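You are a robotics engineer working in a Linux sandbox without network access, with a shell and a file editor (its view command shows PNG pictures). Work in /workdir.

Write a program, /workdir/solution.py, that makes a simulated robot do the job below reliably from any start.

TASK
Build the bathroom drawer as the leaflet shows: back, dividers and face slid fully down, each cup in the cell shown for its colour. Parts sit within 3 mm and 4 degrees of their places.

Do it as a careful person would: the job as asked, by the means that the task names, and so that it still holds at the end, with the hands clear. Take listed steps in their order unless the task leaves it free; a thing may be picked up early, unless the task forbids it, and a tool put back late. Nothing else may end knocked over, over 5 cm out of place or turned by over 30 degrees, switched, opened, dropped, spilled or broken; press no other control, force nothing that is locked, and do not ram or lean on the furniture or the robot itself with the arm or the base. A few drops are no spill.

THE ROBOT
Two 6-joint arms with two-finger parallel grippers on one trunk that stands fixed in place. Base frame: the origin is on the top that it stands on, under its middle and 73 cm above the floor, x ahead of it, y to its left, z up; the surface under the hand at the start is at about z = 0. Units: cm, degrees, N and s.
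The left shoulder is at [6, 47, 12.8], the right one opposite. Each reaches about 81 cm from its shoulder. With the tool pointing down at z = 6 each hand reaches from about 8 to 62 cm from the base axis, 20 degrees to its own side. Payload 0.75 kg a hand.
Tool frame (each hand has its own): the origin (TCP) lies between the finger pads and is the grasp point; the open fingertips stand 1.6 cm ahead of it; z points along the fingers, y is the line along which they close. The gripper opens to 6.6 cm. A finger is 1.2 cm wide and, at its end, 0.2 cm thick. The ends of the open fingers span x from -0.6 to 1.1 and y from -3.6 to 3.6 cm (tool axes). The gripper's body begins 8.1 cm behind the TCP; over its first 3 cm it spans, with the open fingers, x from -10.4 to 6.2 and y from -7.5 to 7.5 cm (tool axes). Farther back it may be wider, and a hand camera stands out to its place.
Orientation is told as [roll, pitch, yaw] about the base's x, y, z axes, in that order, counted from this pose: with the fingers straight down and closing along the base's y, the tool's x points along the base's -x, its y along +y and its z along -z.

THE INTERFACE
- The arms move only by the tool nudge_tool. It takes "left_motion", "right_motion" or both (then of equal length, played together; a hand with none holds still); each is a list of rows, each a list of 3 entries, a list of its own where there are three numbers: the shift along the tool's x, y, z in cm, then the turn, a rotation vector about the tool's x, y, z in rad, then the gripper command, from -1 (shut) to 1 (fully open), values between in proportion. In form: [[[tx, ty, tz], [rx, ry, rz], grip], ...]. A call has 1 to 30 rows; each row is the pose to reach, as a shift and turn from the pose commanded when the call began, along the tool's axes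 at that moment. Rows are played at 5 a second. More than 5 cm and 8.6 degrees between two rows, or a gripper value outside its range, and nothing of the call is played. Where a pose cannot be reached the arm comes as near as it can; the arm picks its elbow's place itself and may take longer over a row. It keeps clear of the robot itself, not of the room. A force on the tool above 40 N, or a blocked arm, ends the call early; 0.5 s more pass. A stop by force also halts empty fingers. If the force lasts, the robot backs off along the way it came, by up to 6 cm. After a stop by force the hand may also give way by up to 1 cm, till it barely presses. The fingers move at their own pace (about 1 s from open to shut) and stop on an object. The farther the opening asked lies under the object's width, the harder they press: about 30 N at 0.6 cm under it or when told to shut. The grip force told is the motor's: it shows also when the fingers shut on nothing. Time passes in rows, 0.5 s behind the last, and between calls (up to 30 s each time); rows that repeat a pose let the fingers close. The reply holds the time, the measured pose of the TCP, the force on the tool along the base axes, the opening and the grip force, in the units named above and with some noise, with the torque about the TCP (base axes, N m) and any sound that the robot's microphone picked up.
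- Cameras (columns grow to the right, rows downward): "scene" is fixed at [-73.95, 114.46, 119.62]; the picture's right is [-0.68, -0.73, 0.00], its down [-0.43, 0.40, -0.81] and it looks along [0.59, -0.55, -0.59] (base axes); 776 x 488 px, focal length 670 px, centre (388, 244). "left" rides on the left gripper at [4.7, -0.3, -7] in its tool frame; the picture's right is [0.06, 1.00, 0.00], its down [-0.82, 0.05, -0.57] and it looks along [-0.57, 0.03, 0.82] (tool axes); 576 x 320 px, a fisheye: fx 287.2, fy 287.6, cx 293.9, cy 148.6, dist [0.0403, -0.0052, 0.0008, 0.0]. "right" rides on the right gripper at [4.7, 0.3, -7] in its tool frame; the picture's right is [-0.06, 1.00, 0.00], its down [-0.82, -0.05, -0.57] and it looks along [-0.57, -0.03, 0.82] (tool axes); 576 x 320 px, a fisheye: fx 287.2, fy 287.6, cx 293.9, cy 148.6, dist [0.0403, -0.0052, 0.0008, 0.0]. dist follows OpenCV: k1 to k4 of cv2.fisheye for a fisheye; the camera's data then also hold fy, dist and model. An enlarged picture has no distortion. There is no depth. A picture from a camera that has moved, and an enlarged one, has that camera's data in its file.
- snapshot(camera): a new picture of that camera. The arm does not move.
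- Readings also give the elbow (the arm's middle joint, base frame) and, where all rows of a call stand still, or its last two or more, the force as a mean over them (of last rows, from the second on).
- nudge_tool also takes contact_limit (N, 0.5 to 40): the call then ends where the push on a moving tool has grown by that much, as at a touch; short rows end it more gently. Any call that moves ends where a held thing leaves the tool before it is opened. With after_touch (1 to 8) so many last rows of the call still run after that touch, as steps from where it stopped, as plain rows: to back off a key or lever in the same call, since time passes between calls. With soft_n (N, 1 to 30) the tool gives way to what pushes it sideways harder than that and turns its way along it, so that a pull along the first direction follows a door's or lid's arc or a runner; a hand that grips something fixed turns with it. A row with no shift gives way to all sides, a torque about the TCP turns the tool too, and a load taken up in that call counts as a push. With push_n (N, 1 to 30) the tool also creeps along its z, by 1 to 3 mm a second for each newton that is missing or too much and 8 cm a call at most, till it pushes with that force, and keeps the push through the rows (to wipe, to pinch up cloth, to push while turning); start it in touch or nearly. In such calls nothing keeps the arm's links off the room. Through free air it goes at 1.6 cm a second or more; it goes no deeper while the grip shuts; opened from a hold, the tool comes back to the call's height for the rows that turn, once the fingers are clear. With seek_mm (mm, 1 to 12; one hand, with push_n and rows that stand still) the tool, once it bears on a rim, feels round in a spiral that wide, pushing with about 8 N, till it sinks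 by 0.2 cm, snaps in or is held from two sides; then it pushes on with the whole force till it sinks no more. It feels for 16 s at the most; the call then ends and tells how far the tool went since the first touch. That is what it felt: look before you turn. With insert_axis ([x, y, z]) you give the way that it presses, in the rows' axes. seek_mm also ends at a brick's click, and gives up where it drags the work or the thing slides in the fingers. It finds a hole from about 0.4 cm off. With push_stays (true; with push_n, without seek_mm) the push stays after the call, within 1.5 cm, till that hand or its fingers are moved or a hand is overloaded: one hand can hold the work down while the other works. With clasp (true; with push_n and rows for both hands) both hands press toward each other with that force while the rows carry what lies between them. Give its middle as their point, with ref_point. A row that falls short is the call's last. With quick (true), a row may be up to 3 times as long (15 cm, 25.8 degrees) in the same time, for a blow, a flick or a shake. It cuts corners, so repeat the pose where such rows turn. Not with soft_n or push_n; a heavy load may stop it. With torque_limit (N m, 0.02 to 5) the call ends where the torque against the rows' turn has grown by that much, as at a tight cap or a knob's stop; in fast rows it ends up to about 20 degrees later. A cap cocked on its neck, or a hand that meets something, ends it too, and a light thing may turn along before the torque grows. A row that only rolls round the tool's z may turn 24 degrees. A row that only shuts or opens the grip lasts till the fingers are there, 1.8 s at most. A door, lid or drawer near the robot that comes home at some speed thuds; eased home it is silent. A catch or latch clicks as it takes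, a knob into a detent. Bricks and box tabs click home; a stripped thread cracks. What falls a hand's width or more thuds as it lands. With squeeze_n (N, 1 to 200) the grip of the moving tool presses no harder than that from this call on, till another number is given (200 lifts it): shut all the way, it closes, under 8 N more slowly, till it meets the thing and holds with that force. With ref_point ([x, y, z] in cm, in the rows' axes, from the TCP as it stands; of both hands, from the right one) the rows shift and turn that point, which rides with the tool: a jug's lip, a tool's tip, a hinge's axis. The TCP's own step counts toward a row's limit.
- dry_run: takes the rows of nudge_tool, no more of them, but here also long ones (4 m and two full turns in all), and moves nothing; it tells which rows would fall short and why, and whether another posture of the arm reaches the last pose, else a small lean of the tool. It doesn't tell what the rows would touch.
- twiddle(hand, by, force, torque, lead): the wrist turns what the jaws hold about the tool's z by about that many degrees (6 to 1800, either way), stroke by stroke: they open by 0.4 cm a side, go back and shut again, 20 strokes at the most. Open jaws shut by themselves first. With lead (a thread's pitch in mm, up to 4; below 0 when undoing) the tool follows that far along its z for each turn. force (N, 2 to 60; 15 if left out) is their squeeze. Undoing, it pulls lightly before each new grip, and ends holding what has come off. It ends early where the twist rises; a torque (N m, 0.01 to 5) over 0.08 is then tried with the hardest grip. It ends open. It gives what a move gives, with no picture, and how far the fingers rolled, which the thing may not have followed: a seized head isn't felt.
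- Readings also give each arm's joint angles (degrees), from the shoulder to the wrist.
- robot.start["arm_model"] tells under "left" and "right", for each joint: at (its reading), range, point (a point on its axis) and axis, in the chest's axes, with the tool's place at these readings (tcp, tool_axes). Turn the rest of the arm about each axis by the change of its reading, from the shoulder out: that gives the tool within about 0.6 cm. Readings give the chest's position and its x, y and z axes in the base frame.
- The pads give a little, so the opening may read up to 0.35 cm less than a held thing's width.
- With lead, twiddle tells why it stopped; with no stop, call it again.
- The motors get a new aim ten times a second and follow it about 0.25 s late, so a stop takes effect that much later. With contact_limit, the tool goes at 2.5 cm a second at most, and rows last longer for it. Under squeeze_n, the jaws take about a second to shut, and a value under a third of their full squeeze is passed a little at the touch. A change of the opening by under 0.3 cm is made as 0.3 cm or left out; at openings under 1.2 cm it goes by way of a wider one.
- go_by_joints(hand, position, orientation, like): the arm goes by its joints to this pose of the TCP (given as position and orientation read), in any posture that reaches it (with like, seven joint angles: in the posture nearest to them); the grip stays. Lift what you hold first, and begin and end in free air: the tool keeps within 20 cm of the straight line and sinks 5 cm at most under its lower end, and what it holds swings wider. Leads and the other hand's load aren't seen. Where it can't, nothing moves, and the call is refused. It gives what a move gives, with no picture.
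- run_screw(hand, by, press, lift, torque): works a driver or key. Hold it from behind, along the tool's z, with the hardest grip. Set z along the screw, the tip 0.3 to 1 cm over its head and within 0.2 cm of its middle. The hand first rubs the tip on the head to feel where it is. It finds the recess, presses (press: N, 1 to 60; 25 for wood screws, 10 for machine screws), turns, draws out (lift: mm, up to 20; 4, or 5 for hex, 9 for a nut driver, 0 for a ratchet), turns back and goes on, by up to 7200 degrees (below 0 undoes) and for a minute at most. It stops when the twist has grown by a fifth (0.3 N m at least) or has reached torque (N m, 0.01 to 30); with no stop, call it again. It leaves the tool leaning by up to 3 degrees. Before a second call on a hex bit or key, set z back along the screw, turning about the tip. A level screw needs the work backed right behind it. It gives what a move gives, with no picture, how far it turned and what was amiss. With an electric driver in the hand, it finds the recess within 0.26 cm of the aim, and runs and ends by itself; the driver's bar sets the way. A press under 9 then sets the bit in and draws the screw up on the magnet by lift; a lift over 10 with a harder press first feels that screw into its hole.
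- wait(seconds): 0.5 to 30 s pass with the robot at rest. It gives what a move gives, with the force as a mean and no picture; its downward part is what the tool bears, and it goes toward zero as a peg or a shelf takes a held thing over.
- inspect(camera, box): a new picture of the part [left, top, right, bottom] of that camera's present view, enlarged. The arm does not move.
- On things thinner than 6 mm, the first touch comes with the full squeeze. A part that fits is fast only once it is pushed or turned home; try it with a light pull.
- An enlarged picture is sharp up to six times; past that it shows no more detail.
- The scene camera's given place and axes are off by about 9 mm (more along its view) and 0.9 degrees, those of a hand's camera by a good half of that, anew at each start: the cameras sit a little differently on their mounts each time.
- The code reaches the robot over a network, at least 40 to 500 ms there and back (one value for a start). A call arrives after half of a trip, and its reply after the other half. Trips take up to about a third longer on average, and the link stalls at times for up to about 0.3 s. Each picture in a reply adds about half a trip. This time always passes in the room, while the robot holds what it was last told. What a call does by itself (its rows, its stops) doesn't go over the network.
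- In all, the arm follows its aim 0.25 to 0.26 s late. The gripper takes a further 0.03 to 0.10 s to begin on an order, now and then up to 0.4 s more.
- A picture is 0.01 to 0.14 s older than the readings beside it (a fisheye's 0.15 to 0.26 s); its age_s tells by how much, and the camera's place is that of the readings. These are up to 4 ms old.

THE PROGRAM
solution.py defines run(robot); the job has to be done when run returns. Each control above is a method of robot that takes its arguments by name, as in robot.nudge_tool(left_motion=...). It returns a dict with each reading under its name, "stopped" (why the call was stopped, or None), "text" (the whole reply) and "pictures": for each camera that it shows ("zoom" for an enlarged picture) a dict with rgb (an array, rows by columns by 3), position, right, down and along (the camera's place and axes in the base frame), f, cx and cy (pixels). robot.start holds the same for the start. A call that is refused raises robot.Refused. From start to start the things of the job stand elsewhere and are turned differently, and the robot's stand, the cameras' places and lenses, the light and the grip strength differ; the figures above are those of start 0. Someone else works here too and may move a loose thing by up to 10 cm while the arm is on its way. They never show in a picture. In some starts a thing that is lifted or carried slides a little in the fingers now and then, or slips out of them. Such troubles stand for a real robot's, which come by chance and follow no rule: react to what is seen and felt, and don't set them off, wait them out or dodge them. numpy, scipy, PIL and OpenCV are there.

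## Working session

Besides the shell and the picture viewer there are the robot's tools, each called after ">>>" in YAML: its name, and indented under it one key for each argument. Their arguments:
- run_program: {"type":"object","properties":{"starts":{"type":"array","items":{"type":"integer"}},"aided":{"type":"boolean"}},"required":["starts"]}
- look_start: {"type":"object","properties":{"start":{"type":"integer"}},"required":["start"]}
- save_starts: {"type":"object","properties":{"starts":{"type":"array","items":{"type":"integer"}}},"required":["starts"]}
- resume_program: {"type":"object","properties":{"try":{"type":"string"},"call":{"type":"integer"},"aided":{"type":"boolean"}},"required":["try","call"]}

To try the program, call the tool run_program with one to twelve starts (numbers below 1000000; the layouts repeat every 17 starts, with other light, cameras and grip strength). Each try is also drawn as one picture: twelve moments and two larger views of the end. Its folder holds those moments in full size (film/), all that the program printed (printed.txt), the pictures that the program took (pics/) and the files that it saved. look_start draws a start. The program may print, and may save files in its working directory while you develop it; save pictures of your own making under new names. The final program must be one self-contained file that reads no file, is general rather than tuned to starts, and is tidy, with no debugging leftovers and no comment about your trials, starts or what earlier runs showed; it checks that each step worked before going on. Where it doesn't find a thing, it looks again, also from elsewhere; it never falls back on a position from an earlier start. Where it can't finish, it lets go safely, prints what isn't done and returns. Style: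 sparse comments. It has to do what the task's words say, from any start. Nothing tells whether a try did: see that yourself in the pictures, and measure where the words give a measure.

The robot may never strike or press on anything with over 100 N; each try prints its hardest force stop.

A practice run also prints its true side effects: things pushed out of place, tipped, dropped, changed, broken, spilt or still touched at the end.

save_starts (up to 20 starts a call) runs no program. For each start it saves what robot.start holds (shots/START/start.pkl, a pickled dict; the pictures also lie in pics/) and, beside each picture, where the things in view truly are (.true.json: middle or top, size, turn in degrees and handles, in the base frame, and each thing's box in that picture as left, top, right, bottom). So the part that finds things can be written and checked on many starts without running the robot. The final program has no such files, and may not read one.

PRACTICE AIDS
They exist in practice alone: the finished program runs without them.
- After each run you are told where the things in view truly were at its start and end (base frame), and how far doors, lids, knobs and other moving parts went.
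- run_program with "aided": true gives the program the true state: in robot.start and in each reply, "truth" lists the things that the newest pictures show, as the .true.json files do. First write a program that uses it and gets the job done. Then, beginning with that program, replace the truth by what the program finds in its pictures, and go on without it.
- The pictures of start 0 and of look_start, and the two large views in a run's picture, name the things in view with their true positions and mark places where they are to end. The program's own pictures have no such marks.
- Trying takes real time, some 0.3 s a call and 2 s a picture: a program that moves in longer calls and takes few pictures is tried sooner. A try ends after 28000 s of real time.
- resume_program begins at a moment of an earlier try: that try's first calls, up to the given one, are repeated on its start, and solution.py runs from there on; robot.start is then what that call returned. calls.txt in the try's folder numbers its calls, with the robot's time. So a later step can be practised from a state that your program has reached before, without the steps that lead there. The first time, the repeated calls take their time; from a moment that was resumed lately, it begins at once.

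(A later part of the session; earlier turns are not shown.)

```bash
cd /workdir && cat src/h_find.py src/i_handle.py
```

```text
# ---------------------------------------------------------------- finding loose things

def resting_poses(body):
    if body is CUP:
        turns = [rz(a) for a in range(0, 90, 15)] + [rz(a) @ ry(88) for a in range(0, 360, 15)]
    elif body is FACE:
        turns = [rz(a) @ rx(t) for a in range(0, 360, 6) for t in (0, 65, 80, 105, 124, -90)]
    else:
        turns = [rz(a) @ rx(t) for a in range(0, 180, 6) for t in (0, 180, 90, -90, 70, -70, 110, -110)]
    return [resting(body, R) for R in turns]


def look_alikes(thing):
    """Poses that fill the same space as the thing's own but differ from it."""
    body = thing.body
    if body is CUP:
        turns = [np.eye(3), rx(180), rx(90), rx(-90), ry(90), ry(-90)]
    else:
        turns = [np.eye(3)] if body is BACK else [np.eye(3), ry(180)]
    middle = body.middle if body is CUP else body.solid[0].mean(0)
    return [thing.T @ pose(middle - R @ middle, R) for R in turns]


def tealness(colours):
    r, g, b = np.asarray(colours, float).T + 8
    return np.log((g + b) / (2 * r))


CUP_WALLS = np.array([rz(a) @ (x, y, z) for a in range(0, 360, 90) for x in (2.1, 2.6) for y in (-1, 0, 1) for z in (3.5, 4.5, 5.4)])
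CELLS = list(itertools.product(range(4), range(3)))


class Finder(Scene):
    def sighted(self, arm, things):
        return arm.picture(np.vstack([apply(t.T, t.body.corners) for t in things]))

    def go_to_best(self, arm, options):
        for q, _ in options[:5]:
            try:
                self.go(arm, q, 2.5)
                return True
            except NoWay:
                continue
        return False

    def vantages(self, arm, things, also=()):
        """Postures from which the camera tells most about the poses of some things, best first."""
        blank = arm.blank_view()
        size = max(np.linalg.norm(t.body.high - t.body.low) for t in things)
        options = self.viewpoints(arm, things[0].middle, (14 + 0.25 * size, 23 + 0.4 * size), (20, 85), 70, 3, also)

        def doubt(option):
            blank.T = option[1]
            grazing = 1 - abs(unit(blank.T[:3, 3] - things[0].middle) @ things[0].T[:3, 1])
            stale = sum(math.exp(-(np.linalg.norm(eye - blank.T[:3, 3]) / 12) ** 2) for eye in self.eyes)
            return (sum(vagueness(blank, t, self.things) for t in things) * (1 + np.abs(option[0] - arm.q).max() / 500)
                    * (1 + 2 * grazing ** 2 * (things[0].body is not CUP)) * (1 + stale))
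        return sorted(options, key=doubt)

    def nearer_first(self, point):
        return sorted(self.arms, key=lambda arm: np.linalg.norm(point - arm.given.shoulder))

    def view_thing(self, thing):
        """A close picture of a thing by whichever free hand can take one."""
        for arm in self.nearer_first(thing.middle):
            if not arm.held:
                if not arm.other.held:
                    self.park(arm.other)
                if self.go_to_best(arm, self.vantages(arm, [thing])):
                    return self.sighted(arm, [thing])
        raise NoWay(f"no camera can be brought to the {thing.name}")

    def view_spot(self, point, count, steep=(45, 88)):
        """Wide pictures of a spot from different sides."""
        views = []
        for arm in self.nearer_first(point):
            if arm.held:
                continue
            if not arm.other.held:
                self.park(arm.other)
            options = self.viewpoints(arm, point, (26, 36), steep, 40, 4)
            while options and len(views) < count:
                options.sort(key=lambda o: -min([np.linalg.norm(o[1][:3, 3] - v.T[:3, 3]) for v in views] + [30]) - o[1][2, 3] / 4)
                if not self.go_to_best(arm, options):
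                    break
                views.append(arm.picture())
            if len(views) == count:
                break
        return views

    def refit(self, views, thing, shift=0.4, turn=3.0, poses=None):
        """Fits a loose thing to the pictures, from its pose or the best of several; returns how well it fits."""
        others, results = [t for t in self.things if t is not thing], []
        for T in poses or [thing.T]:
            thing.T = T
            search([(v, thing) for v in views], Free(thing, thing.middle, [shift, shift, 0.6 * shift], turn), others, 6, 1500, 3)
            fit, shown = fit_of(views, thing, others), sum(len(visible_samples(v, thing, others)) for v in views)
            results.append((fit, (fit - 0.35) * shown, thing.T))
        fit, _, thing.T = max(results, key=lambda r: r[1])
        dbg(views, [thing], others, f"refit {thing.name} " + " ".join(f"{r[0]:.2f}" for r in results))  #D
        return fit

    def find_loose(self, views, body, spots, known, count, apart):
        """Fitted poses of a loose body that lie clear of known things, with their fits, best first."""
        for view in views:
            explain(view, known)
        found, room = [], Room([t for t in known if t.body is not BOARD] + [self.stands])
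        for T in self.candidates(views, body, resting_poses(body), spots, count, apart):
            thing = Thing(body, T)
            best = self.facing(views, thing.middle, 3)
            turn = 9 if body is CUP else 4
            search([(v, thing) for v in best], Free(thing, thing.middle, [0.6, 0.6, 0.4], turn), known, 4, 1200, 2)
            if room.clearance(moved_balls(thing.T, body_balls(body))) > -1:
                found.append((fit_of(self.facing(views, thing.middle, 4), thing, known), thing))
        for view in views:
            explain(view, [])
        return sorted(found, key=lambda f: -f[0])

    def examine(self, thing):
        """Looks closely at a loose thing; tells whether it is there."""
        view = self.view_thing(thing)
        before = thing.T
        if self.refit([view], thing, 0.5, 7 if thing.body is CUP else 2, look_alikes(thing)) < 0.55:
            thing.T = before
            return False
        if thing.body is CUP:
            points = apply(thing.T, CUP_WALLS)
            seen = view.shows(view.project(points))
            for other in self.things:
                seen &= ~hidden_by(other.body.boxes, other.T, points, view.T[:3, 3])
            if seen.sum() < 4:
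                return False
            thing.colour = "teal" if np.median(tealness(view.colours(view.project(points[seen])))) > 0.18 else "white"
            print("  cup", thing.colour, np.median(tealness(view.colours(view.project(points[seen])))).round(2), thing.middle.round(1))  #D
        return True

    def discover(self, views, body, name, spots, wanted):
        """Adds up to so many things of a kind that the pictures suggest and a close look confirms."""
        found, tried = [], []
        for fit, thing in self.find_loose(views, body, spots, self.things, wanted + 3, 4 if body is CUP else 3):
            if fit > 0.42 and all(np.linalg.norm(thing.middle - t.middle) > 4 for t in tried):
                thing.name = name
                tried.append(thing)
        self.things += tried
        for thing in tried:
            if len(found) < wanted and self.examine(thing):
                found.append(thing)
            else:
                self.things.remove(thing)
        return found

    def seek(self, body, name, near, wanted=1, views=()):
        """Looks for things of a kind, first round a spot and then all over the top."""
        step, found = 0.8 if body is CUP else 1.2, []
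        further = sorted(([x, y, 2] for x in (20, 36) for y in range(-44, 45, 22)), key=lambda p: np.linalg.norm(p - near))
        for k, spot in enumerate([near] * (1 + bool(views)) + further):
            old = k == 0 and views
            reach = 30 if old and body is CUP else 16
            spots = grid((max(spot[0] - reach, 3), min(spot[0] + reach, 52)), (spot[1] - reach, spot[1] + reach), step)
            pictures = self.facing(views, near, 7 if body is CUP else 4) if old else self.view_spot(np.array(spot, float), 2)
            if pictures:
                found += self.discover(pictures, body, name, spots, wanted - len(found))
            if len(found) == wanted:
                break
        return found

    def find_leaflet(self):
        R = ry(-60) @ rz(-90)
        rests = [pose([*-(rz(a) @ R @ LEAFLET.middle)[:2], 0.33], rz(a) @ R) for a in range(-15, 16, 3)]
        spots, views = grid((48, 68), (-50, 60), 0.8), list(self.views)
        for y in (None, 32, 20, 44, 0, -20, -40):
            if y is not None:
                views = self.view_spot(np.array([50.0, y, 8]), 2, (25, 55))
            for view in views:
                explain(view, self.things)
            scores = sweep(views, LEAFLET, rests, spots, 6, 120)
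            k, n = np.unravel_index(scores.argmax(), scores.shape)
            leaflet = Thing(LEAFLET, shifted(rests[k], spots[n]), "leaflet")
            best = sorted(views, key=lambda v: -len(visible_samples(v, leaflet, self.things)))[:4]
            fit = search([(v, leaflet) for v in best], sliding(leaflet, leaflet.middle, 0.6, 2), self.things, 4, 600)
            print("  leaflet", y, round(fit, 2), leaflet.T[:3, 3].round(1))  #D
            if fit > 0.48:
                pattern = self.read_leaflet(leaflet)
                if pattern:
                    self.things.append(leaflet)
                    return pattern
        raise Trouble("the leaflet could not be read")

    def read_leaflet(self, leaflet):
        """The colour that the drawing from above shows for each cell that takes a cup."""
        cells = np.array([(11.95 + 1.985 * column, 5 + 1.985 * row, 0) for column, row in CELLS])
        middle = apply(leaflet.T, cells.mean(0))
        arm = self.nearer_first(middle)[0]
        self.park(arm.other)
        options = self.viewpoints(arm, middle, (22, 30), (25, 60), 60, 3)
        if not self.go_to_best(arm, sorted(options, key=lambda o: -unit(o[1][:3, 3] - middle) @ leaflet.T[:3, 2])):
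            return None
        view = arm.picture(apply(leaflet.T, [(4, -1, 0), (23, -1, 0), (4, 16, 0), (23, 16, 0)]))
        fit = search([(view, leaflet)], Free(leaflet, middle, 0.4, 1), self.things, 6, 2500)
        patch = np.array([(x, y, 0) for x in (-0.35, 0, 0.35) for y in (-0.35, 0, 0.35)])
        uv = view.project(apply(leaflet.T, cells[:, None] + patch))
        shades = np.median(tealness(view.colours(uv)).reshape(len(CELLS), -1), 1)
        order = np.argsort(-shades)
        steps = -np.diff(shades[order])
        dbg([view], [leaflet], self.things, f"leaflet {fit:.2f} {shades[order].round(2)}")  #D
        if fit < 0.5 or not view.shows(uv).all() or min(steps[1], steps[3]) < 2 * max(steps[0], steps[2], 0.06):
            return None
        return {CELLS[k]: colour for k, colour in zip(order, ("teal", "teal", "white", "white"))}

    def take_stock(self):
        """Finds every part of the kit and reads where the cups go."""
        self.survey()
        checkpoint(self, "surveyed")  #D
        self.find_parts()

    def find_parts(self):
        self.pattern = self.find_leaflet()
        self.unseen = [lump([((8, -70, 0), (70, 70, 9))])]
        for thing in [t for t in self.things if t.body in (BACK, LONG, SHORT, FACE)]:
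            if fit_of(self.views, thing, self.things) < (0.55 if thing.body is FACE else 0.3):
                self.things.remove(thing)
                self.seek(thing.body, thing.name, thing.middle, 1, self.views)
        self.seek(CUP, "cup", apply(self.board.T, [-5, 26, 3]), 4, self.views)
        self.unseen = []


# ---------------------------------------------------------------- handling parts

def squared(grip, in_hand):
    """A part's pose in the hand once the pads have centred it and turned it flat between them."""
    D = in_hand @ grip.T
    return pose(D[:3, 3] * (1, 0, 1), ry(deg(math.atan2(D[0, 2], D[2, 2])))) @ inv(grip.T)


def actual_grip(arm):
    grip = copy.copy(arm.grip)
    grip.T, grip.kind, grip.skew, grip.spare = inv(arm.in_hand), None, 0, 0.04
    return grip


def corner_offsets(thing, T):
    """How far a thing's corners lie from where they would in the pose T, along that pose's axes."""
    return apply(inv(T) @ thing.T, thing.body.corners) - thing.body.corners


class Handler(Finder):
    @property
    def drawer(self):
        return [self.shell] + [t for t in self.things if t.goal]

    def room_for(self, thing):
        return Room([self.stands] + [t for t in self.things if t is not thing])

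    def place_drawer(self, T):
        motion = T @ inv(self.shell.T)
        for thing in self.drawer:
            thing.T = motion @ thing.T

    def track_drawer(self, views):
        """Fits the drawer to the pictures, also where it has been pushed aside; returns how well it fits."""
        drawer, start = self.drawer, self.shell.T
        pairs = [(v, t) for v in views for t in drawer]

        def fitted(T, shift, turn):
            self.place_drawer(T)
            return search(pairs, sliding(drawer, self.shell.middle, shift, turn), self.things, 5, 500, 2), self.shell.T

        best = fitted(start, 0.25, 0.8)
        if best[0] < 0.55:
            turns = yaw_of(start) + np.arange(-50, 51, 4)
            guesses = self.shell_guesses(views, self.shell.middle, turns, [t for t in self.things if t not in drawer])
            other = max((fitted(T, 0.7, 2.5) for T in [start] + guesses), key=lambda f: f[0])
            print("  drawer", round(best[0], 2), "elsewhere", round(other[0], 2), delta(start, other[1]))  #D
            best = other if other[0] > best[0] + 0.08 else best
        self.place_drawer(best[1] if best[0] > 0.4 else start)
        return best[0]

    def find_drawer(self):
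        for _ in range(3):
            views = self.view_spot(self.shell.middle, 2)
            if views and self.track_drawer(views) > 0.45:
                self.drawer_lost = False
                return
        raise Trouble("the drawer was not found again")

    def follow_drawer(self, views):
        before = self.shell.T
        self.drawer_lost = self.track_drawer(views) <= 0.4
        far, angle = gap(before, self.shell.T)
        if self.drawer_lost or far > 1.5 or angle > 4:
            dbg(views, self.drawer, self.things, "drawer moved")  #D
            raise Trouble("the drawer has been moved")

    def measure(self, arm, with_drawer=True):
        """Finds by both cameras how the part sits in the hand, and where the drawer is."""
        part, drawer, others = arm.held, self.drawer * with_drawer, self.things
        views = [self.sighted(arm.other, [part] + drawer[:1]), arm.picture()]
        frees = [Free(v, v.arm.tool[:3, 3], 0.08, 0.2) for v in views]
        pairs = [(v, t) for v in views for t in [self.board] + drawer]
        before = self.shell.T, arm.in_hand  #D
        if with_drawer:
            self.follow_drawer(views)
            frees.append(sliding(drawer, self.shell.middle, 0.3, 1))
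            refine(pairs, frees, others, (4, 2.5))
        start, pivot, axes, results = part.T, arm.tool[:3, 3], arm.tool[:3, :3], []
        for wide in (1, 3.5):
            part.T = start
            slip = Free(part, pivot, [0.3 * wide, 0.08, 0.3 * wide], [0.7, 3.5 * wide, 0.7], axes)
            search([(v, part) for v in views], slip, others, 6, int(1500 * wide), 3)
            results.append((fit_of(views, part, others) - 0.02 * wide, part.T, slip))
        _, part.T, slip = max(results, key=lambda r: r[0])
        refine(pairs + [(v, part) for v in views], frees + [slip], others, (4, 2.5, 2.5))
        fit = fit_of(views, part, others)
        dbg(views, [part] + drawer, others, f"measure {fit:.2f} {support(views[0], part, others)[0]:.2f} {support(views[1], part, others)[0]:.2f} ({results[0][0] - results[1][0]:+.2f}) {fit_of(views, self.shell, others):.2f} shell {delta(before[0], self.shell.T)} slid {delta(arm.tool, part.T @ inv(before[1]))}" + (f" at {delta(self.shell.T @ arm.seat, part.T)}" if with_drawer else ""))  #D
        if fit < 0.45:
            part.T = start
            raise Trouble(f"the {part.name} does not show in the hand")
        arm.in_hand = inv(arm.tool) @ part.T

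    def watch(self, arm, things, poses=()):
        """Brings the other hand's camera to a good view, out of the way of this arm in the given tool poses."""
        postures = [q for q in (arm.linkage.ik(T, 0) for T in poses) if q is not None]
        swept = [t for q in postures for t in arm_things(arm, q)]
        if not self.go_to_best(arm.other, self.vantages(arm.other, things, swept)):
            raise NoWay(f"no camera can be brought to the {things[0].name}")
        self.eyes.append((arm.other.tool @ arm.other.linkage.mount)[:3, 3])

    def close_on(self, arm, grip, thing):
        """Brings the open hand from in front of a thing into its grip and shuts it."""
        T, arm.grip = grip.on(thing), grip
        arm.move(backed(T, 3.2))
        arm.settle(backed(T, 3.2), 0.12, 2)
        arm.move(T, 0.5, contact_limit=14)
        arm.settle(T, 0.15, 2)
        arm.set_grip(0, 12 if thing.body is CUP else 200)
        print("  gripped", arm.width, grip.width, delta(T, arm.tool), arm.force)  #D
        if not grip.width - 0.45 < arm.width < grip.width + 0.4 + 0.05 * abs(grip.skew):
            raise Trouble(f"the {thing.name} is not in the fingers")
        arm.held, arm.in_hand = thing, squared(grip, inv(arm.tool) @ thing.T)

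    def let_go(self, arm, opening):
        arm.held = None
        arm.set_grip(opening)
        arm.move(backed(arm.tool, 4))

    def lift(self, arm, gently=False):
        for height in (10, 8, 6, 4, 2):
            try:
                path = arm.line(shifted(arm.tool, height * EZ), 0.3 if gently else 0.7)
            except NoWay:
                continue
            return arm.ease(path) if gently else arm.follow(path)

    def pick(self, arm, grip, thing):
        self.park(arm.other)
        self.go(arm, arm.linkage.ik(backed(grip.on(thing), 6), 0.5), 1.5)
        arm.set_grip(grip.opening)
        before = thing.T
        if self.refit([self.sighted(arm, [thing])], thing, 0.15, 0.7) < 0.45:
            thing.T = before
            raise Trouble(f"the {thing.name} is not where it was")
        self.close_on(arm, grip, thing)
        self.lift(arm)

    def hand_over(self, giver, grip, meeting_pose):
        taker, part = giver.other, giver.held
        self.go(giver, giver.linkage.ik(meeting_pose @ inv(giver.in_hand), 1))
        self.watch(giver, [part])
        self.measure(giver, False)
        if gap(part.T, meeting_pose)[0] > 0.4:
            giver.move(meeting_pose @ inv(giver.in_hand))
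            self.measure(giver, False)
        if hands_apart(part.body, actual_grip(giver))[grip] < 0.5:
            raise Trouble(f"the {part.name} has slid in the fingers")
        taker.set_grip(grip.opening)
        self.go(taker, taker.linkage.ik(backed(part.T @ grip.T, 6), 1), 1.5)
        self.close_on(taker, grip, part)
        self.let_go(giver, giver.grip.opening)
        self.park(giver)

    def set_down(self, arm, T):
        part = arm.held
        self.go(arm, arm.linkage.ik(shifted(T, 3 * EZ) @ inv(arm.in_hand), 0.5))
        self.watch(arm, [part], [T @ inv(arm.in_hand), backed(T @ inv(arm.in_hand), 4)])
        self.measure(arm, False)
        arm.move(shifted(T, 0.15 * EZ) @ inv(arm.in_hand), 0.4)
        self.let_go(arm, arm.grip.opening)
        part.T = T

    def align(self, arm, target):
        """Holds the part at a pose in the drawer's frame."""
        for _ in range(3):
            if np.abs(corner_offsets(arm.held, self.shell.T @ target)).max() < 0.2:
                break
            T = self.shell.T @ target @ inv(arm.in_hand)
            if target[2, 3] > RIM or arm.held.body is CUP:
                arm.move(T, 0.5)
                arm.settle(T, 0.08, 2)
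            else:
                arm.ease(arm.line(T, 0.2) + arm.joint_path([T]) * 4)
            self.measure(arm)

    def work_down(self, arm, seat, top, bottom, play):
        """Lowers the part slowly from one height over its seat to another while it feels from side to side."""
        half, poses = arm.held.body.high[0], []
        for k, t in enumerate(np.linspace(0, 1, 26)):
            x, y, turn = play * min(1, 5 * (1 - t)) * np.sin(2 * math.pi * k / np.array([10, 7, 12.5]))
            y = min(y, 0.05) if arm.held.body is FACE else y
            offset = pose([0.7 * x, y, top + (bottom - top) * t], rz(deg(turn / max(half, 6))))
            poses.append(self.shell.T @ seat @ offset @ inv(arm.in_hand))
        arm.ease(arm.joint_path(poses))

    def put_in(self, arm, goal):
        part = arm.held

        def plan():
            cost, seat, release = placing(arm, actual_grip(arm), goal, self.shell, self.room_for(part))
            if cost == math.inf:
                raise NoWay(f"the {part.name} cannot be put in as it is held")
            return seat, release

        def tool_at(height):
            return self.shell.T @ shifted(seat, height * EZ) @ inv(arm.in_hand)

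        def heights():
            self.measure(arm)
            return corner_offsets(part, self.shell.T @ seat)[:, 2]

        seat, release = plan()
        arm.seat = seat  #D
        hover = self.shell.T @ shifted(seat, goal.hover) @ inv(arm.in_hand)
        self.go(arm, arm.linkage.ik(hover, 0.5))
        if part.body is FACE:
            arm.settle(hover, 0.1, 3)
        self.watch(arm, [part, self.shell], [tool_at(release), backed(tool_at(release), 4)])
        self.measure(arm)
        release = plan()[1]
        for top, bottom in goal.gates:
            for attempt in range(4):
                start = min(top + 0.3, corner_offsets(part, self.shell.T @ seat)[:, 2].max())
                if attempt or start == top + 0.3:
                    start = top + 0.3
                    self.align(arm, shifted(seat, start * EZ))
                self.work_down(arm, seat, start, bottom, (0.06 if part.body is CUP else 0.12) + 0.025 * attempt)
                h = heights()
                print("  GATE", top, attempt, h.min().round(2), h.max().round(2), arm.force)  #D
                if h.max() < (top + bottom) / 2:
                    break
                arm.ease(arm.line(tool_at(top + 0.4), 0.2))
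                self.measure(arm)
            else:
                raise Trouble(f"the {part.name} keeps catching")
        for attempt in range(4):
            arm.ease(arm.line(tool_at(release + 0.1), 0.18))
            h = heights() - release
            print("  DOWN", attempt, release, h.min().round(2), h.max().round(2), arm.force)  #D
            if h.max() < 0.5 and np.ptp(h) < 0.45:
                break
            arm.ease(arm.line(tool_at(release + h.mean() + 0.4), 0.1))
        else:
            raise Trouble(f"the {part.name} does not slide down")
        self.let_go(arm, parting(arm.grip))
        part.T = self.shell.T @ seat
        off = self.off_seat(part, seat, self.sighted(arm.other, [self.shell, part]))
        if not off < 0.25 and not self.off_seat(part, seat, self.view_thing(part)) < 0.25:
            raise Trouble(f"the {part.name} is not in its seat")
        part.T, part.goal = self.shell.T @ seat, goal

    def off_seat(self, part, seat, view):
        """How far a picture shows a part to stand over its seat; not a number if it does not show there."""
        drawer, others = self.drawer, self.things
        self.track_drawer([view])
        frees = [Free(view, view.arm.tool[:3, 3], 0.08, 0.2), sliding(drawer, self.shell.middle, 0.3, 1)]
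        refine([(view, t) for t in [self.board] + drawer if t is not part], frees, others, (4, 2.5, 2.5))
        part.T = T = self.shell.T @ seat
        turn = 1.5 if part.body is CUP else [1.2, 2, 0.5]
        search([(view, part)], Free(part, part.middle, [0.08, 0.08, 0.6], turn, T[:3, :3]), others, 6, 1500, 3)
        heights, fit = corner_offsets(part, T)[:, 2], fit_of([view], part, others)
        dbg([view], [part], others, f"seated {fit:.2f} {heights.max():.2f} {delta(T, part.T)}")  #D
        if fit < 0.42 or heights.min() < -0.35:
            part.T = T
            return math.nan
        return heights.max()
```

```bash
cd /workdir && cat src/j_job.py; cat build.py; cat exp/harness.py; cat dev.py; cat exp/t6.py
```

```text
# ---------------------------------------------------------------- building the drawer

class Job(Handler):
    drawer_lost = False

    def goals(self):
        rim, throat = (RIM - FLOOR, 5.7), (5.8, 5.0)
        goals = [Goal("back", BACK, (0, BACK_ROW, FLOOR), (0, 180), [rim, throat])]
        goals += [Goal("long divider", LONG, (0, y, FLOOR), (0, 180), [rim, throat]) for y in LONG_ROWS[::-1]]
        goals += [Goal("short divider", SHORT, (x, MIDDLE_ROW, FLOOR), (90, 270), [rim, (2.2, 1.4)]) for x in (0, -PITCH, PITCH)]
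        for (column, row), colour in sorted(self.pattern.items(), key=lambda c: -abs(c[0][0] - 1.5) - abs(c[0][1] - 1)):
            goals.append(Goal(colour + " cup", CUP, cell_middle(column, row), range(0, 360, 90), [(4.5, 3.7)], colour))
        return goals + [Goal("face", FACE, (0, 0, 0), (0,), [(5.4, 4.0)])]

    def clutter(self, thing):
        """Everything but a thing itself and the surfaces that it can rest on."""
        fixed = [lump(self.stands.body.solid[1:]), lump(BOARD.solid[1:], self.board.T)]
        return Room(fixed + [t for t in self.things if t not in (thing, self.board)])

    def free_spots(self, body, R, room):
        """Poses in which a body turned by R rests level and well clear of other things, the roomiest first."""
        rest, found = resting(body, R), []
        for spot in grid((10, 46), (-44, 45), 3):
            grounds = self.ground(1.3 * (apply(rest, body.corners) * (1, 1, 0)) + spot)
            T = shifted(rest, spot + grounds[0] * EZ)
            spare = room.clearance(moved_balls(shifted(T, 0.5 * EZ), body_balls(body)))
            if np.ptp(grounds) == 0 and spare > 1.5:
                found.append((min(spare, 4) - abs(spot[1]) / 15, T))
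        return [T for _, T in sorted(found, key=lambda f: -f[0])]

    def relay(self, cup, firsts, lasts, room):
        """The cheapest way to stand a cup where a hand that can put it in gets hold of it."""
        firsts, lasts = cheapest(firsts), cheapest(lasts)
        best = math.inf, None, None
        for spot in self.free_spots(CUP, np.eye(3), self.clutter(cup))[:24:2]:
            for yaw in range(0, 90, 30):
                T = spot @ pose(R=rz(yaw))
                again = min((cost + picking(arm, grip, Thing(CUP, T), room) for cost, arm, grip in lasts[:12]), default=math.inf)
                for (cost, arm, grip), quarter in itertools.product(firsts[:40], range(4)):
                    if cost + again + RELAY < best[0]:
                        there = T @ pose(R=rz(90 * quarter))
                        total = cost + setting_down(arm, grip, there, room) + again + RELAY
                        best = min(best, (total, [(arm, grip, None)], there), key=lambda b: b[0])
        return best

    def plan(self, goal, thing):
        """Cost, holds and, for a cup, a stop on the way, of the best way to bring a thing to its goal."""
        room, holds = self.room_for(thing), list(itertools.product(self.arms, grips_of(goal.body)))
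        firsts = [(0, arm, actual_grip(arm)) for arm in self.arms if arm.held] or first_holds(self.arms, thing, room)
        ways = [(cost + placing(arm, grip, goal, self.shell, room)[0], [(arm, grip, None)], None) for cost, arm, grip in firsts]
        best = min(ways + [(math.inf, None, None)], key=lambda w: w[0])
        if best[0] > HANDOVER + 2:
            lasts = [(placing(arm, grip, goal, self.shell, room)[0], arm, grip) for arm, grip in holds]
            lasts = [hold for hold in lasts if hold[0] < math.inf]
            if goal.body is CUP:
                best = min(best, self.relay(thing, firsts, lasts, room), key=lambda w: w[0])
            cost, steps = best_chain(goal.body, firsts, lasts, room, best[0])
            best = (cost, steps, None) if steps else best
        if best[1] is None and firsts and firsts[0][1].held:
            passed_on = [(grip.cost + 2 * HANDOVER, firsts[0][1].other, grip) for grip in grips_of(goal.body) if not grip.inserts]
            best = *best_chain(goal.body, firsts, passed_on, room), None
        return best

    def loose_parts(self, goal):
        return [t for t in self.things if t.body is goal.body and t.colour == goal.colour and not t.goal]

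    def lose(self, thing):
        self.things.remove(thing)
        self.missing.append(thing)

    def choose(self, goal):
        """A part for the goal, seen just now, with the plan for it."""
        for arm in self.arms:
            if arm.held:
                return arm.held, self.plan(goal, arm.held)
        for _ in range(4):
            while self.missing:
                thing = self.missing.pop()
                self.seek(thing.body, thing.name, thing.middle * (1, 1, 0) + 3 * EZ)
            if not self.loose_parts(goal):
                self.seek(goal.body, goal.name, self.shell.middle)
            plans = sorted(((t, self.plan(goal, t)) for t in self.loose_parts(goal)), key=lambda p: p[1][0])
            if not plans:
                break
            thing, before = plans[0][0], plans[0][0].T
            if not self.examine(thing):
                self.lose(thing)
            elif thing in self.loose_parts(goal):
                far, angle = gap(before, thing.T)
                return (thing, self.plan(goal, thing)) if far > 0.3 or angle > 2 else plans[0]
        raise Trouble(f"no {goal.name} was found")

    def advance(self, goal):
        """Brings a part to its goal, or to a stop on the way there."""
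        if self.drawer_lost:
            self.find_drawer()
        thing, (cost, steps, stop) = self.choose(goal)
        if cost == math.inf:
            raise NoWay(f"no way was found to bring the {goal.name} to its place")
        print(goal.name, round(cost, 1), [(a.side, g.T[:3, 3].round(1).tolist(), round(180 - tilt_of(g.T))) + (f'sk{g.skew}',) * bool(g.skew) for a, g, _ in steps], "" if stop is None else stop[:3, 3])  #D
        arm, grip, _ = steps[0]
        if not arm.held:
            self.pick(arm, grip, thing)
        for arm, grip, meeting_pose in steps[1:]:
            self.hand_over(arm.other, grip, meeting_pose)
        if stop is not None:
            self.set_down(arm, stop)
        elif arm.grip.inserts:
            self.put_in(arm, goal)

    def recover(self):
        """Notes what has been dropped and brings both hands into free air."""
        self.left.call("wait", seconds=1.0)
        for arm in self.arms:
            if arm.held and arm.width < arm.grip.width - 0.45:
                print("  DROPPED", arm.held.name, arm.held.middle)  #D
                if arm.other.held is not arm.held:
                    self.lose(arm.held)
                arm.held = None
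        for arm in sorted(self.arms, key=lambda a: bool(a.held)):
            if not arm.held and arm.opening == 0:
                arm.set_grip(arm.grip.opening)
            if Room(self.obstacles(arm)).clearance(arm_balls(arm, arm.q, carried_balls(arm))) < 1.0:
                if arm.held:
                    self.lift(arm, True)
                else:
                    arm.move(backed(arm.tool, 4))

    def is_done(self, goal):
        return any(t.goal and t.goal.key == goal.key for t in self.things)

    def fit_part(self, goal):
        trouble, self.eyes, self.left.setbacks, self.right.setbacks = None, [], [], []
        for _ in range(12):
            try:
                if trouble:
                    self.recover()
                trouble = None
                self.advance(goal)
            except Trouble as new:
                print("  TROUBLE", new)  #D
                trouble = new
            if self.is_done(goal):
                return
            checkpoint(self, "again")  #D
        raise trouble or Trouble(f"the {goal.name} could not be brought to its place")

    def standing_proud(self):
        """The parts that two last looks at the drawer both show over their seats."""
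        views, proud = self.view_spot(self.shell.middle, 2, (50, 70)), []
        for part in self.drawer[1:]:
            seat = inv(self.shell.T) @ part.T
            if views and all(self.off_seat(part, seat, view) > 0.3 for view in views):
                proud.append(part.name)
            part.T = self.shell.T @ seat
        return proud

    def put_aside(self, arm):
        """Lets go of a part on a free spot, or else on what is under it."""
        part, grip = arm.held, actual_grip(arm)
        room, turns = self.room_for(part), [rz(a) @ R for R in (np.eye(3), part.T[:3, :3]) for a in range(0, 360, 45)]
        spots = (T for R in turns for T in self.free_spots(part.body, R, self.clutter(part))[:20])
        spot = next((T for T in spots if setting_down(arm, grip, T, room) < math.inf), None)
        with contextlib.suppress(Trouble):
            if spot is not None:
                self.go(arm, arm.linkage.ik(shifted(spot, 4 * EZ) @ grip.T))
            corners = apply(part.T, part.body.corners)
            arm.move(shifted(arm.tool, (self.ground(corners) - corners[:, 2]).max() * EZ), 0.3, contact_limit=5)
        self.let_go(arm, grip.opening)

    def finish(self):
        with contextlib.suppress(Trouble):
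            self.recover()
        for arm in sorted(self.arms, key=lambda a: not a.held):
            with contextlib.suppress(Trouble):
                if arm.held:
                    self.put_aside(arm)
            with contextlib.suppress(Trouble):
                self.park(arm)

    def build(self):
        """Fits the parts in the leaflet's order; returns what is not done."""
        goals = self.goals()
        for k, goal in enumerate(goals):
            if self.is_done(goal):  #D
                continue  #D
            checkpoint(self, goal.name)  #D
            try:
                self.fit_part(goal)
            except Trouble as trouble:
                return f"{', '.join(g.name for g in goals[k:])} ({trouble})"
        checkpoint(self, "last look")  #D
        return ", ".join(f"{name} is not fully down" for name in self.standing_proud())


def run(robot):
    job = Job(robot)
    try:
        job.take_stock()
        undone = job.build()
    except Trouble as trouble:
        undone = f"the drawer ({trouble})"
    job.finish()
    print(f"Not done: {undone}" if undone else "The drawer is built.")
import sys,glob
parts=sorted(glob.glob('/workdir/src/*.py'))
args=sys.argv[1:]; out='/workdir/solution.py'
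if '--to' in args: out=args[-1]; args=args[:-2]
text=''.join(open(p).read() for p in parts+[f'/workdir/exp/{a}.py' for a in args])
if not args: text=''.join(l for l in text.splitlines(True) if not l.rstrip().endswith('#D'))
open(out,'w').write(text)


# ---- development harness: records every call, saves overlays and checkpoints
import pickle, time as _time, json as _json, os as _os, traceback as _tb
class Recorder:
    def __init__(s, robot):
        s._r=robot; s.start=robot.start; s.Refused=robot.Refused; s.log=[]; s.t0=_time.time(); s.first=0; s.clock=0
    def __getattr__(s,name):
        def f(**kw):
            try: r=getattr(s._r,name)(**kw)
            except s.Refused as e:
                s.log.append((name,kw,e.args)); print('REFUSED',name,str(e)[:150]); raise
            q=dict(r); q['pictures']={k:{a:(b if a!='rgb' else cv2.imencode('.png',b,[cv2.IMWRITE_PNG_COMPRESSION,1])[1]) for a,b in p.items()} for k,p in (r.get('pictures') or {}).items()}
            s.clock=r.get('clock',s.clock)
            if r.get('stopped'): print('  STOP',len(s.log)+s.first,name,str(r['stopped'])[:160])
            odd={k:v for k,v in r.items() if 'sound' in k or 'hear' in k}
            if odd: print('  SOUND',len(s.log)+s.first,odd)
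            s.log.append((name,kw,q)); return r
        return f
    def save(s,extra=None): pickle.dump((s.start,s.log,extra),open('rec.pkl','wb'))
def delta(A,B):
    D=inv(A)@B; return '['+' '.join(f'{10*v:.1f}' for v in D[:3,3])+'mm '+' '.join(f'{v:.1f}' for v in deg(rotvec(D[:3,:3])))+'d]'
_N=[0]
def dbg(views,things,others,label):
    ims=[]
    for view in views:
        im=np.ascontiguousarray(view.rgb[...,::-1])
        for t in things:
            keep=visible_samples(view,t,others)
            if len(keep)<3: continue
            off,w,P,G=match_edges(view,t,keep,2.5)
            for p,o,ww in zip(view.project(P),off,w):
                cv2.circle(im,(int(round(p[0]*4)),int(round(p[1]*4))),4,(0,255,0) if ww>0 and abs(o)<1.2 else (0,0,255),-1,cv2.LINE_AA,2)
        ims.append(im)
    _N[0]+=1; im=np.hstack(ims); cv2.putText(im,f'{_N[0]} '+label[:40],(4,16),0,0.55,(255,255,0),1,cv2.LINE_AA)
    _os.makedirs('d',exist_ok=True); cv2.imwrite(f'd/{_N[0]:03d}.jpg',im); print(f'  #{_N[0]}',label)
_CONST=dict(SHELL=SHELL,FACE=FACE,CUP=CUP,LEAFLET=LEAFLET,LONG=LONG,SHORT=SHORT,BACK=BACK,BOARD=BOARD)
class _P(pickle.Pickler):
    def persistent_id(s,o):
        if isinstance(o,Recorder): return 'robot'
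        if isinstance(o,type) and globals().get(o.__name__) is o and not o.__module__.startswith(('scipy','numpy')): return 'class:'+o.__name__
        for k,v in _CONST.items():
            if o is v: return k
class _U(pickle.Unpickler):
    def persistent_load(s,k): return REC if k=='robot' else globals()[k.replace('class:','')]
def checkpoint(job,name):
    n=len(REC.log)+REC.first; print(f'== call {n} t={REC.clock} {name}')
    keep=job.views
    if name!='surveyed': job.views=[]
    for v in job.views: v.maps={}
    with open(f'ck{n}.pkl','wb') as f: _P(f).dump((name,job))
    job.views=keep
_run=run
def run(robot):
    global REC
    np.set_printoptions(precision=2,suppress=True,linewidth=170)
    REC=Recorder(robot)
    import sys; out=sys.stdout; sys.stdout=open('log.txt','w',buffering=1)
    try:
        if robot.start.get('clock',0)>1:
            folder,n=open('/workdir/resume.txt').read().split(); REC.first=int(n)
            name,job=_U(open(f'/workdir/runs/{folder}/ck{n}.pkl','rb')).load()
            if name=='surveyed': job.find_parts()
            print('Not done:',job.build()); job.finish()
        else: _run(REC)
    except Exception: print(_tb.format_exc()[-900:])
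    finally:
        REC.save(); print('calls',len(REC.log),'pics',sum(c[0]=='inspect' for c in REC.log),'t',REC.clock,'real',round(_time.time()-REC.t0),'cpu',round(_time.process_time()))
        sys.stdout.close(); sys.stdout=out; L=open('log.txt').read().splitlines()
        print(' | '.join([l.strip()[:70] for l in L if l.startswith(('  TROUBLE','  DROPPED'))][:5]+[l[:200] for l in L if l.startswith(('Not done','The dr'))]+[l[:150] for l in L[-3:] if 'Error' in l or 'Trouble' in l or 'NoWay' in l]+L[-1:]))
import pickle, json, glob, sys, time
import numpy as np, cv2
np.set_printoptions(precision=3,suppress=True,linewidth=170)
def load(*names):
    g={}
    for n in names: exec(compile(open(f'/workdir/src/{n}.py').read(),n,'exec'),g)
    return g
def montage(ims, cols, out, size=None):
    if size: ims=[cv2.resize(i,size,interpolation=cv2.INTER_AREA) for i in ims]
    h=max(i.shape[0] for i in ims); w=max(i.shape[1] for i in ims)
    rows=(len(ims)+cols-1)//cols
    M=np.zeros((rows*h,cols*w,3),np.uint8)
    for k,i in enumerate(ims):
        M[k//cols*h:k//cols*h+i.shape[0],k%cols*w:k%cols*w+i.shape[1]]=i
    cv2.imwrite(out,M)
def overlay(g,view,things,others=(),label='',scale=1):
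    im=np.ascontiguousarray(view.rgb[...,::-1])
    if scale!=1: im=cv2.resize(im,None,fx=scale,fy=scale,interpolation=cv2.INTER_CUBIC)
    for t in things:
        keep=g['visible_samples'](view,t,others)
        if len(keep)<3: continue
        off,w,P,G=g['match_edges'](view,t,keep,2.5)
        for uv,o,ww in zip(view.project(P),off,w):
            c=(0,255,0) if ww>0 and abs(o)<1.2 else (0,0,255)
            p=(uv+0.5)*scale-0.5
            cv2.circle(im,(int(round(p[0]*4)),int(round(p[1]*4))),4,c,-1,cv2.LINE_AA,2)
    cv2.putText(im,label,(4,16),0,0.55,(255,255,0),1,cv2.LINE_AA)
    return im
def allsrc(): return load(*[p.split('/')[-1][:-3] for p in sorted(glob.glob('/workdir/src/*.py'))])
def decode(p):
    p=dict(p); p['rgb']=cv2.imdecode(p['rgb'],1); return p
def scene_from(g,run):
    start,log,X=pickle.load(open(f'/workdir/runs/{run}/rec.pkl','rb'))
    class R: pass
    R.start=start; s=g['Scene'](R); arms={a.side:a for a in s.arms}
    for a in s.arms: a.linkage=g['Linkage'](a.given,a.linkage.given_mount,X['errors'][a.side]); a.q=a.linkage.ik(g['pose']([24,34*np.sign(a.given.shoulder[1]),30],g['DOWN']))
    B={'board':'BOARD','back':'BACK','long divider':'LONG','short divider':'SHORT','face':'FACE','shell':'SHELL','leaflet':'LEAFLET'}
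    s.things=[g['Thing'](g[B.get(n,'CUP')],T,n) for n,T in X['things']]; s.board=s.things[0]; s.shell=[t for t in s.things if t.name=='shell'][0]
    pics=[c[2]['pictures']['zoom'] for c in log if c[0]=='inspect']
    for side,read,T,q,others in X['views']:
        p=[p for p in pics if np.abs(p['position']-read[:3,3]).max()<1e-6][0]
        v=g['View'](decode(p)); v.T=T; v.q=q; v.arm=arms[side]; v.blocked=v.arm.finger_mask(v); v.others=[g['lump'](b,T) for b,T in others]; s.views.append(v)
    s.mounts={a:(a.linkage.mount,g['whitener'](np.zeros((6,6)),.05,.3)) for a in s.arms}
    return s
def truth_of(g,s,st):
    tr=json.load(open(f'/workdir/shots/{st%17}/pics/000_scene.true.json'))['things']
    b=[o for o in tr if 'board' in o['name']]; b=b[0] if b else dict(centre=[31.5,4],yaw=-90)
    F=s.board.T@g['inv'](g['pose']([*b['centre'][:2],0],g['rz'](b['yaw']+90)))
    return [(o['name'],g['apply'](F,o['centre']),o['yaw'],o['tilt']) for o in tr]
SURVEYS={int(r.split('start')[1]):r.split('/')[-1] for r in sorted(glob.glob('/workdir/runs/00[78]_*'))}
def harness():
    import subprocess; subprocess.run([sys.executable,'/workdir/build.py','harness','--to','/tmp/sol_dev.py'])
    g={'__name__':'sol'}; exec(compile(open('/tmp/sol_dev.py').read(),'/tmp/sol_dev.py','exec'),g); return g
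def restore_job(g,run,n):
    class R: pass
    g['REC']=R()
    return g['_U'](open(f'/workdir/runs/{run}/ck{n}.pkl','rb')).load()[1]
def views_in(g,job,run,first=0):
    """call number -> View with the pose that the job's calibration gives"""
    start,log,X=pickle.load(open(f'/workdir/runs/{run}/rec.pkl','rb')); out={}; last=start
    for n,(name,kw,r) in enumerate(log):
        if name=='inspect':
            for a in job.arms: a.note(last)
            arm=getattr(job,kw['camera']); v=g['View'](decode(r['pictures']['zoom']))
            v.arm,v.q=arm,arm.joints_at(v.read@g['inv'](arm.linkage.given_mount),arm.q); v.T=arm.linkage.fk(v.q)@arm.linkage.mount
            v.blocked,v.others=arm.finger_mask(v),g['arm_things'](arm.other); out[n+1+first]=v
        elif isinstance(r,dict) and 'clock' in r: last=r
    return out
exec(open('/workdir/exp/t4.py').read().split("if __name__")[0])
for st in [int(a) for a in sys.argv[1:]] or range(17):
    s=layout(st); s.__class__=Job; t0=time.time()
    s.pattern={(0,0):None,(3,2):None,(0,2):None,(3,0):None}; s.pattern={k:'x' for k in s.pattern}
    for t in s.things:
        if t.body is CUP: t.colour='x'
    line=f'{st}:'
    for goal in s.goals():
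        (c,steps,stop),thing=min(((s.plan(goal,t),t) for t in s.loose_parts(goal)[:2]),key=lambda p:p[0][0])
        txt='NONE' if c>999 else '>'.join(desc(a,gr,goal.body) for a,gr,_ in steps)+('' if stop is None else f'@{stop[0,3]:.0f},{stop[1,3]:.0f}')
        line+=f' {goal.body is CUP and "C" or goal.name[0].upper()}{c:.0f}'+(':'+txt if c>2.5 else '')
        thing.T=s.shell.T@goal.poses[0]; thing.goal=goal
    print(line,f'{time.time()-t0:.0f}s',flush=True)
```

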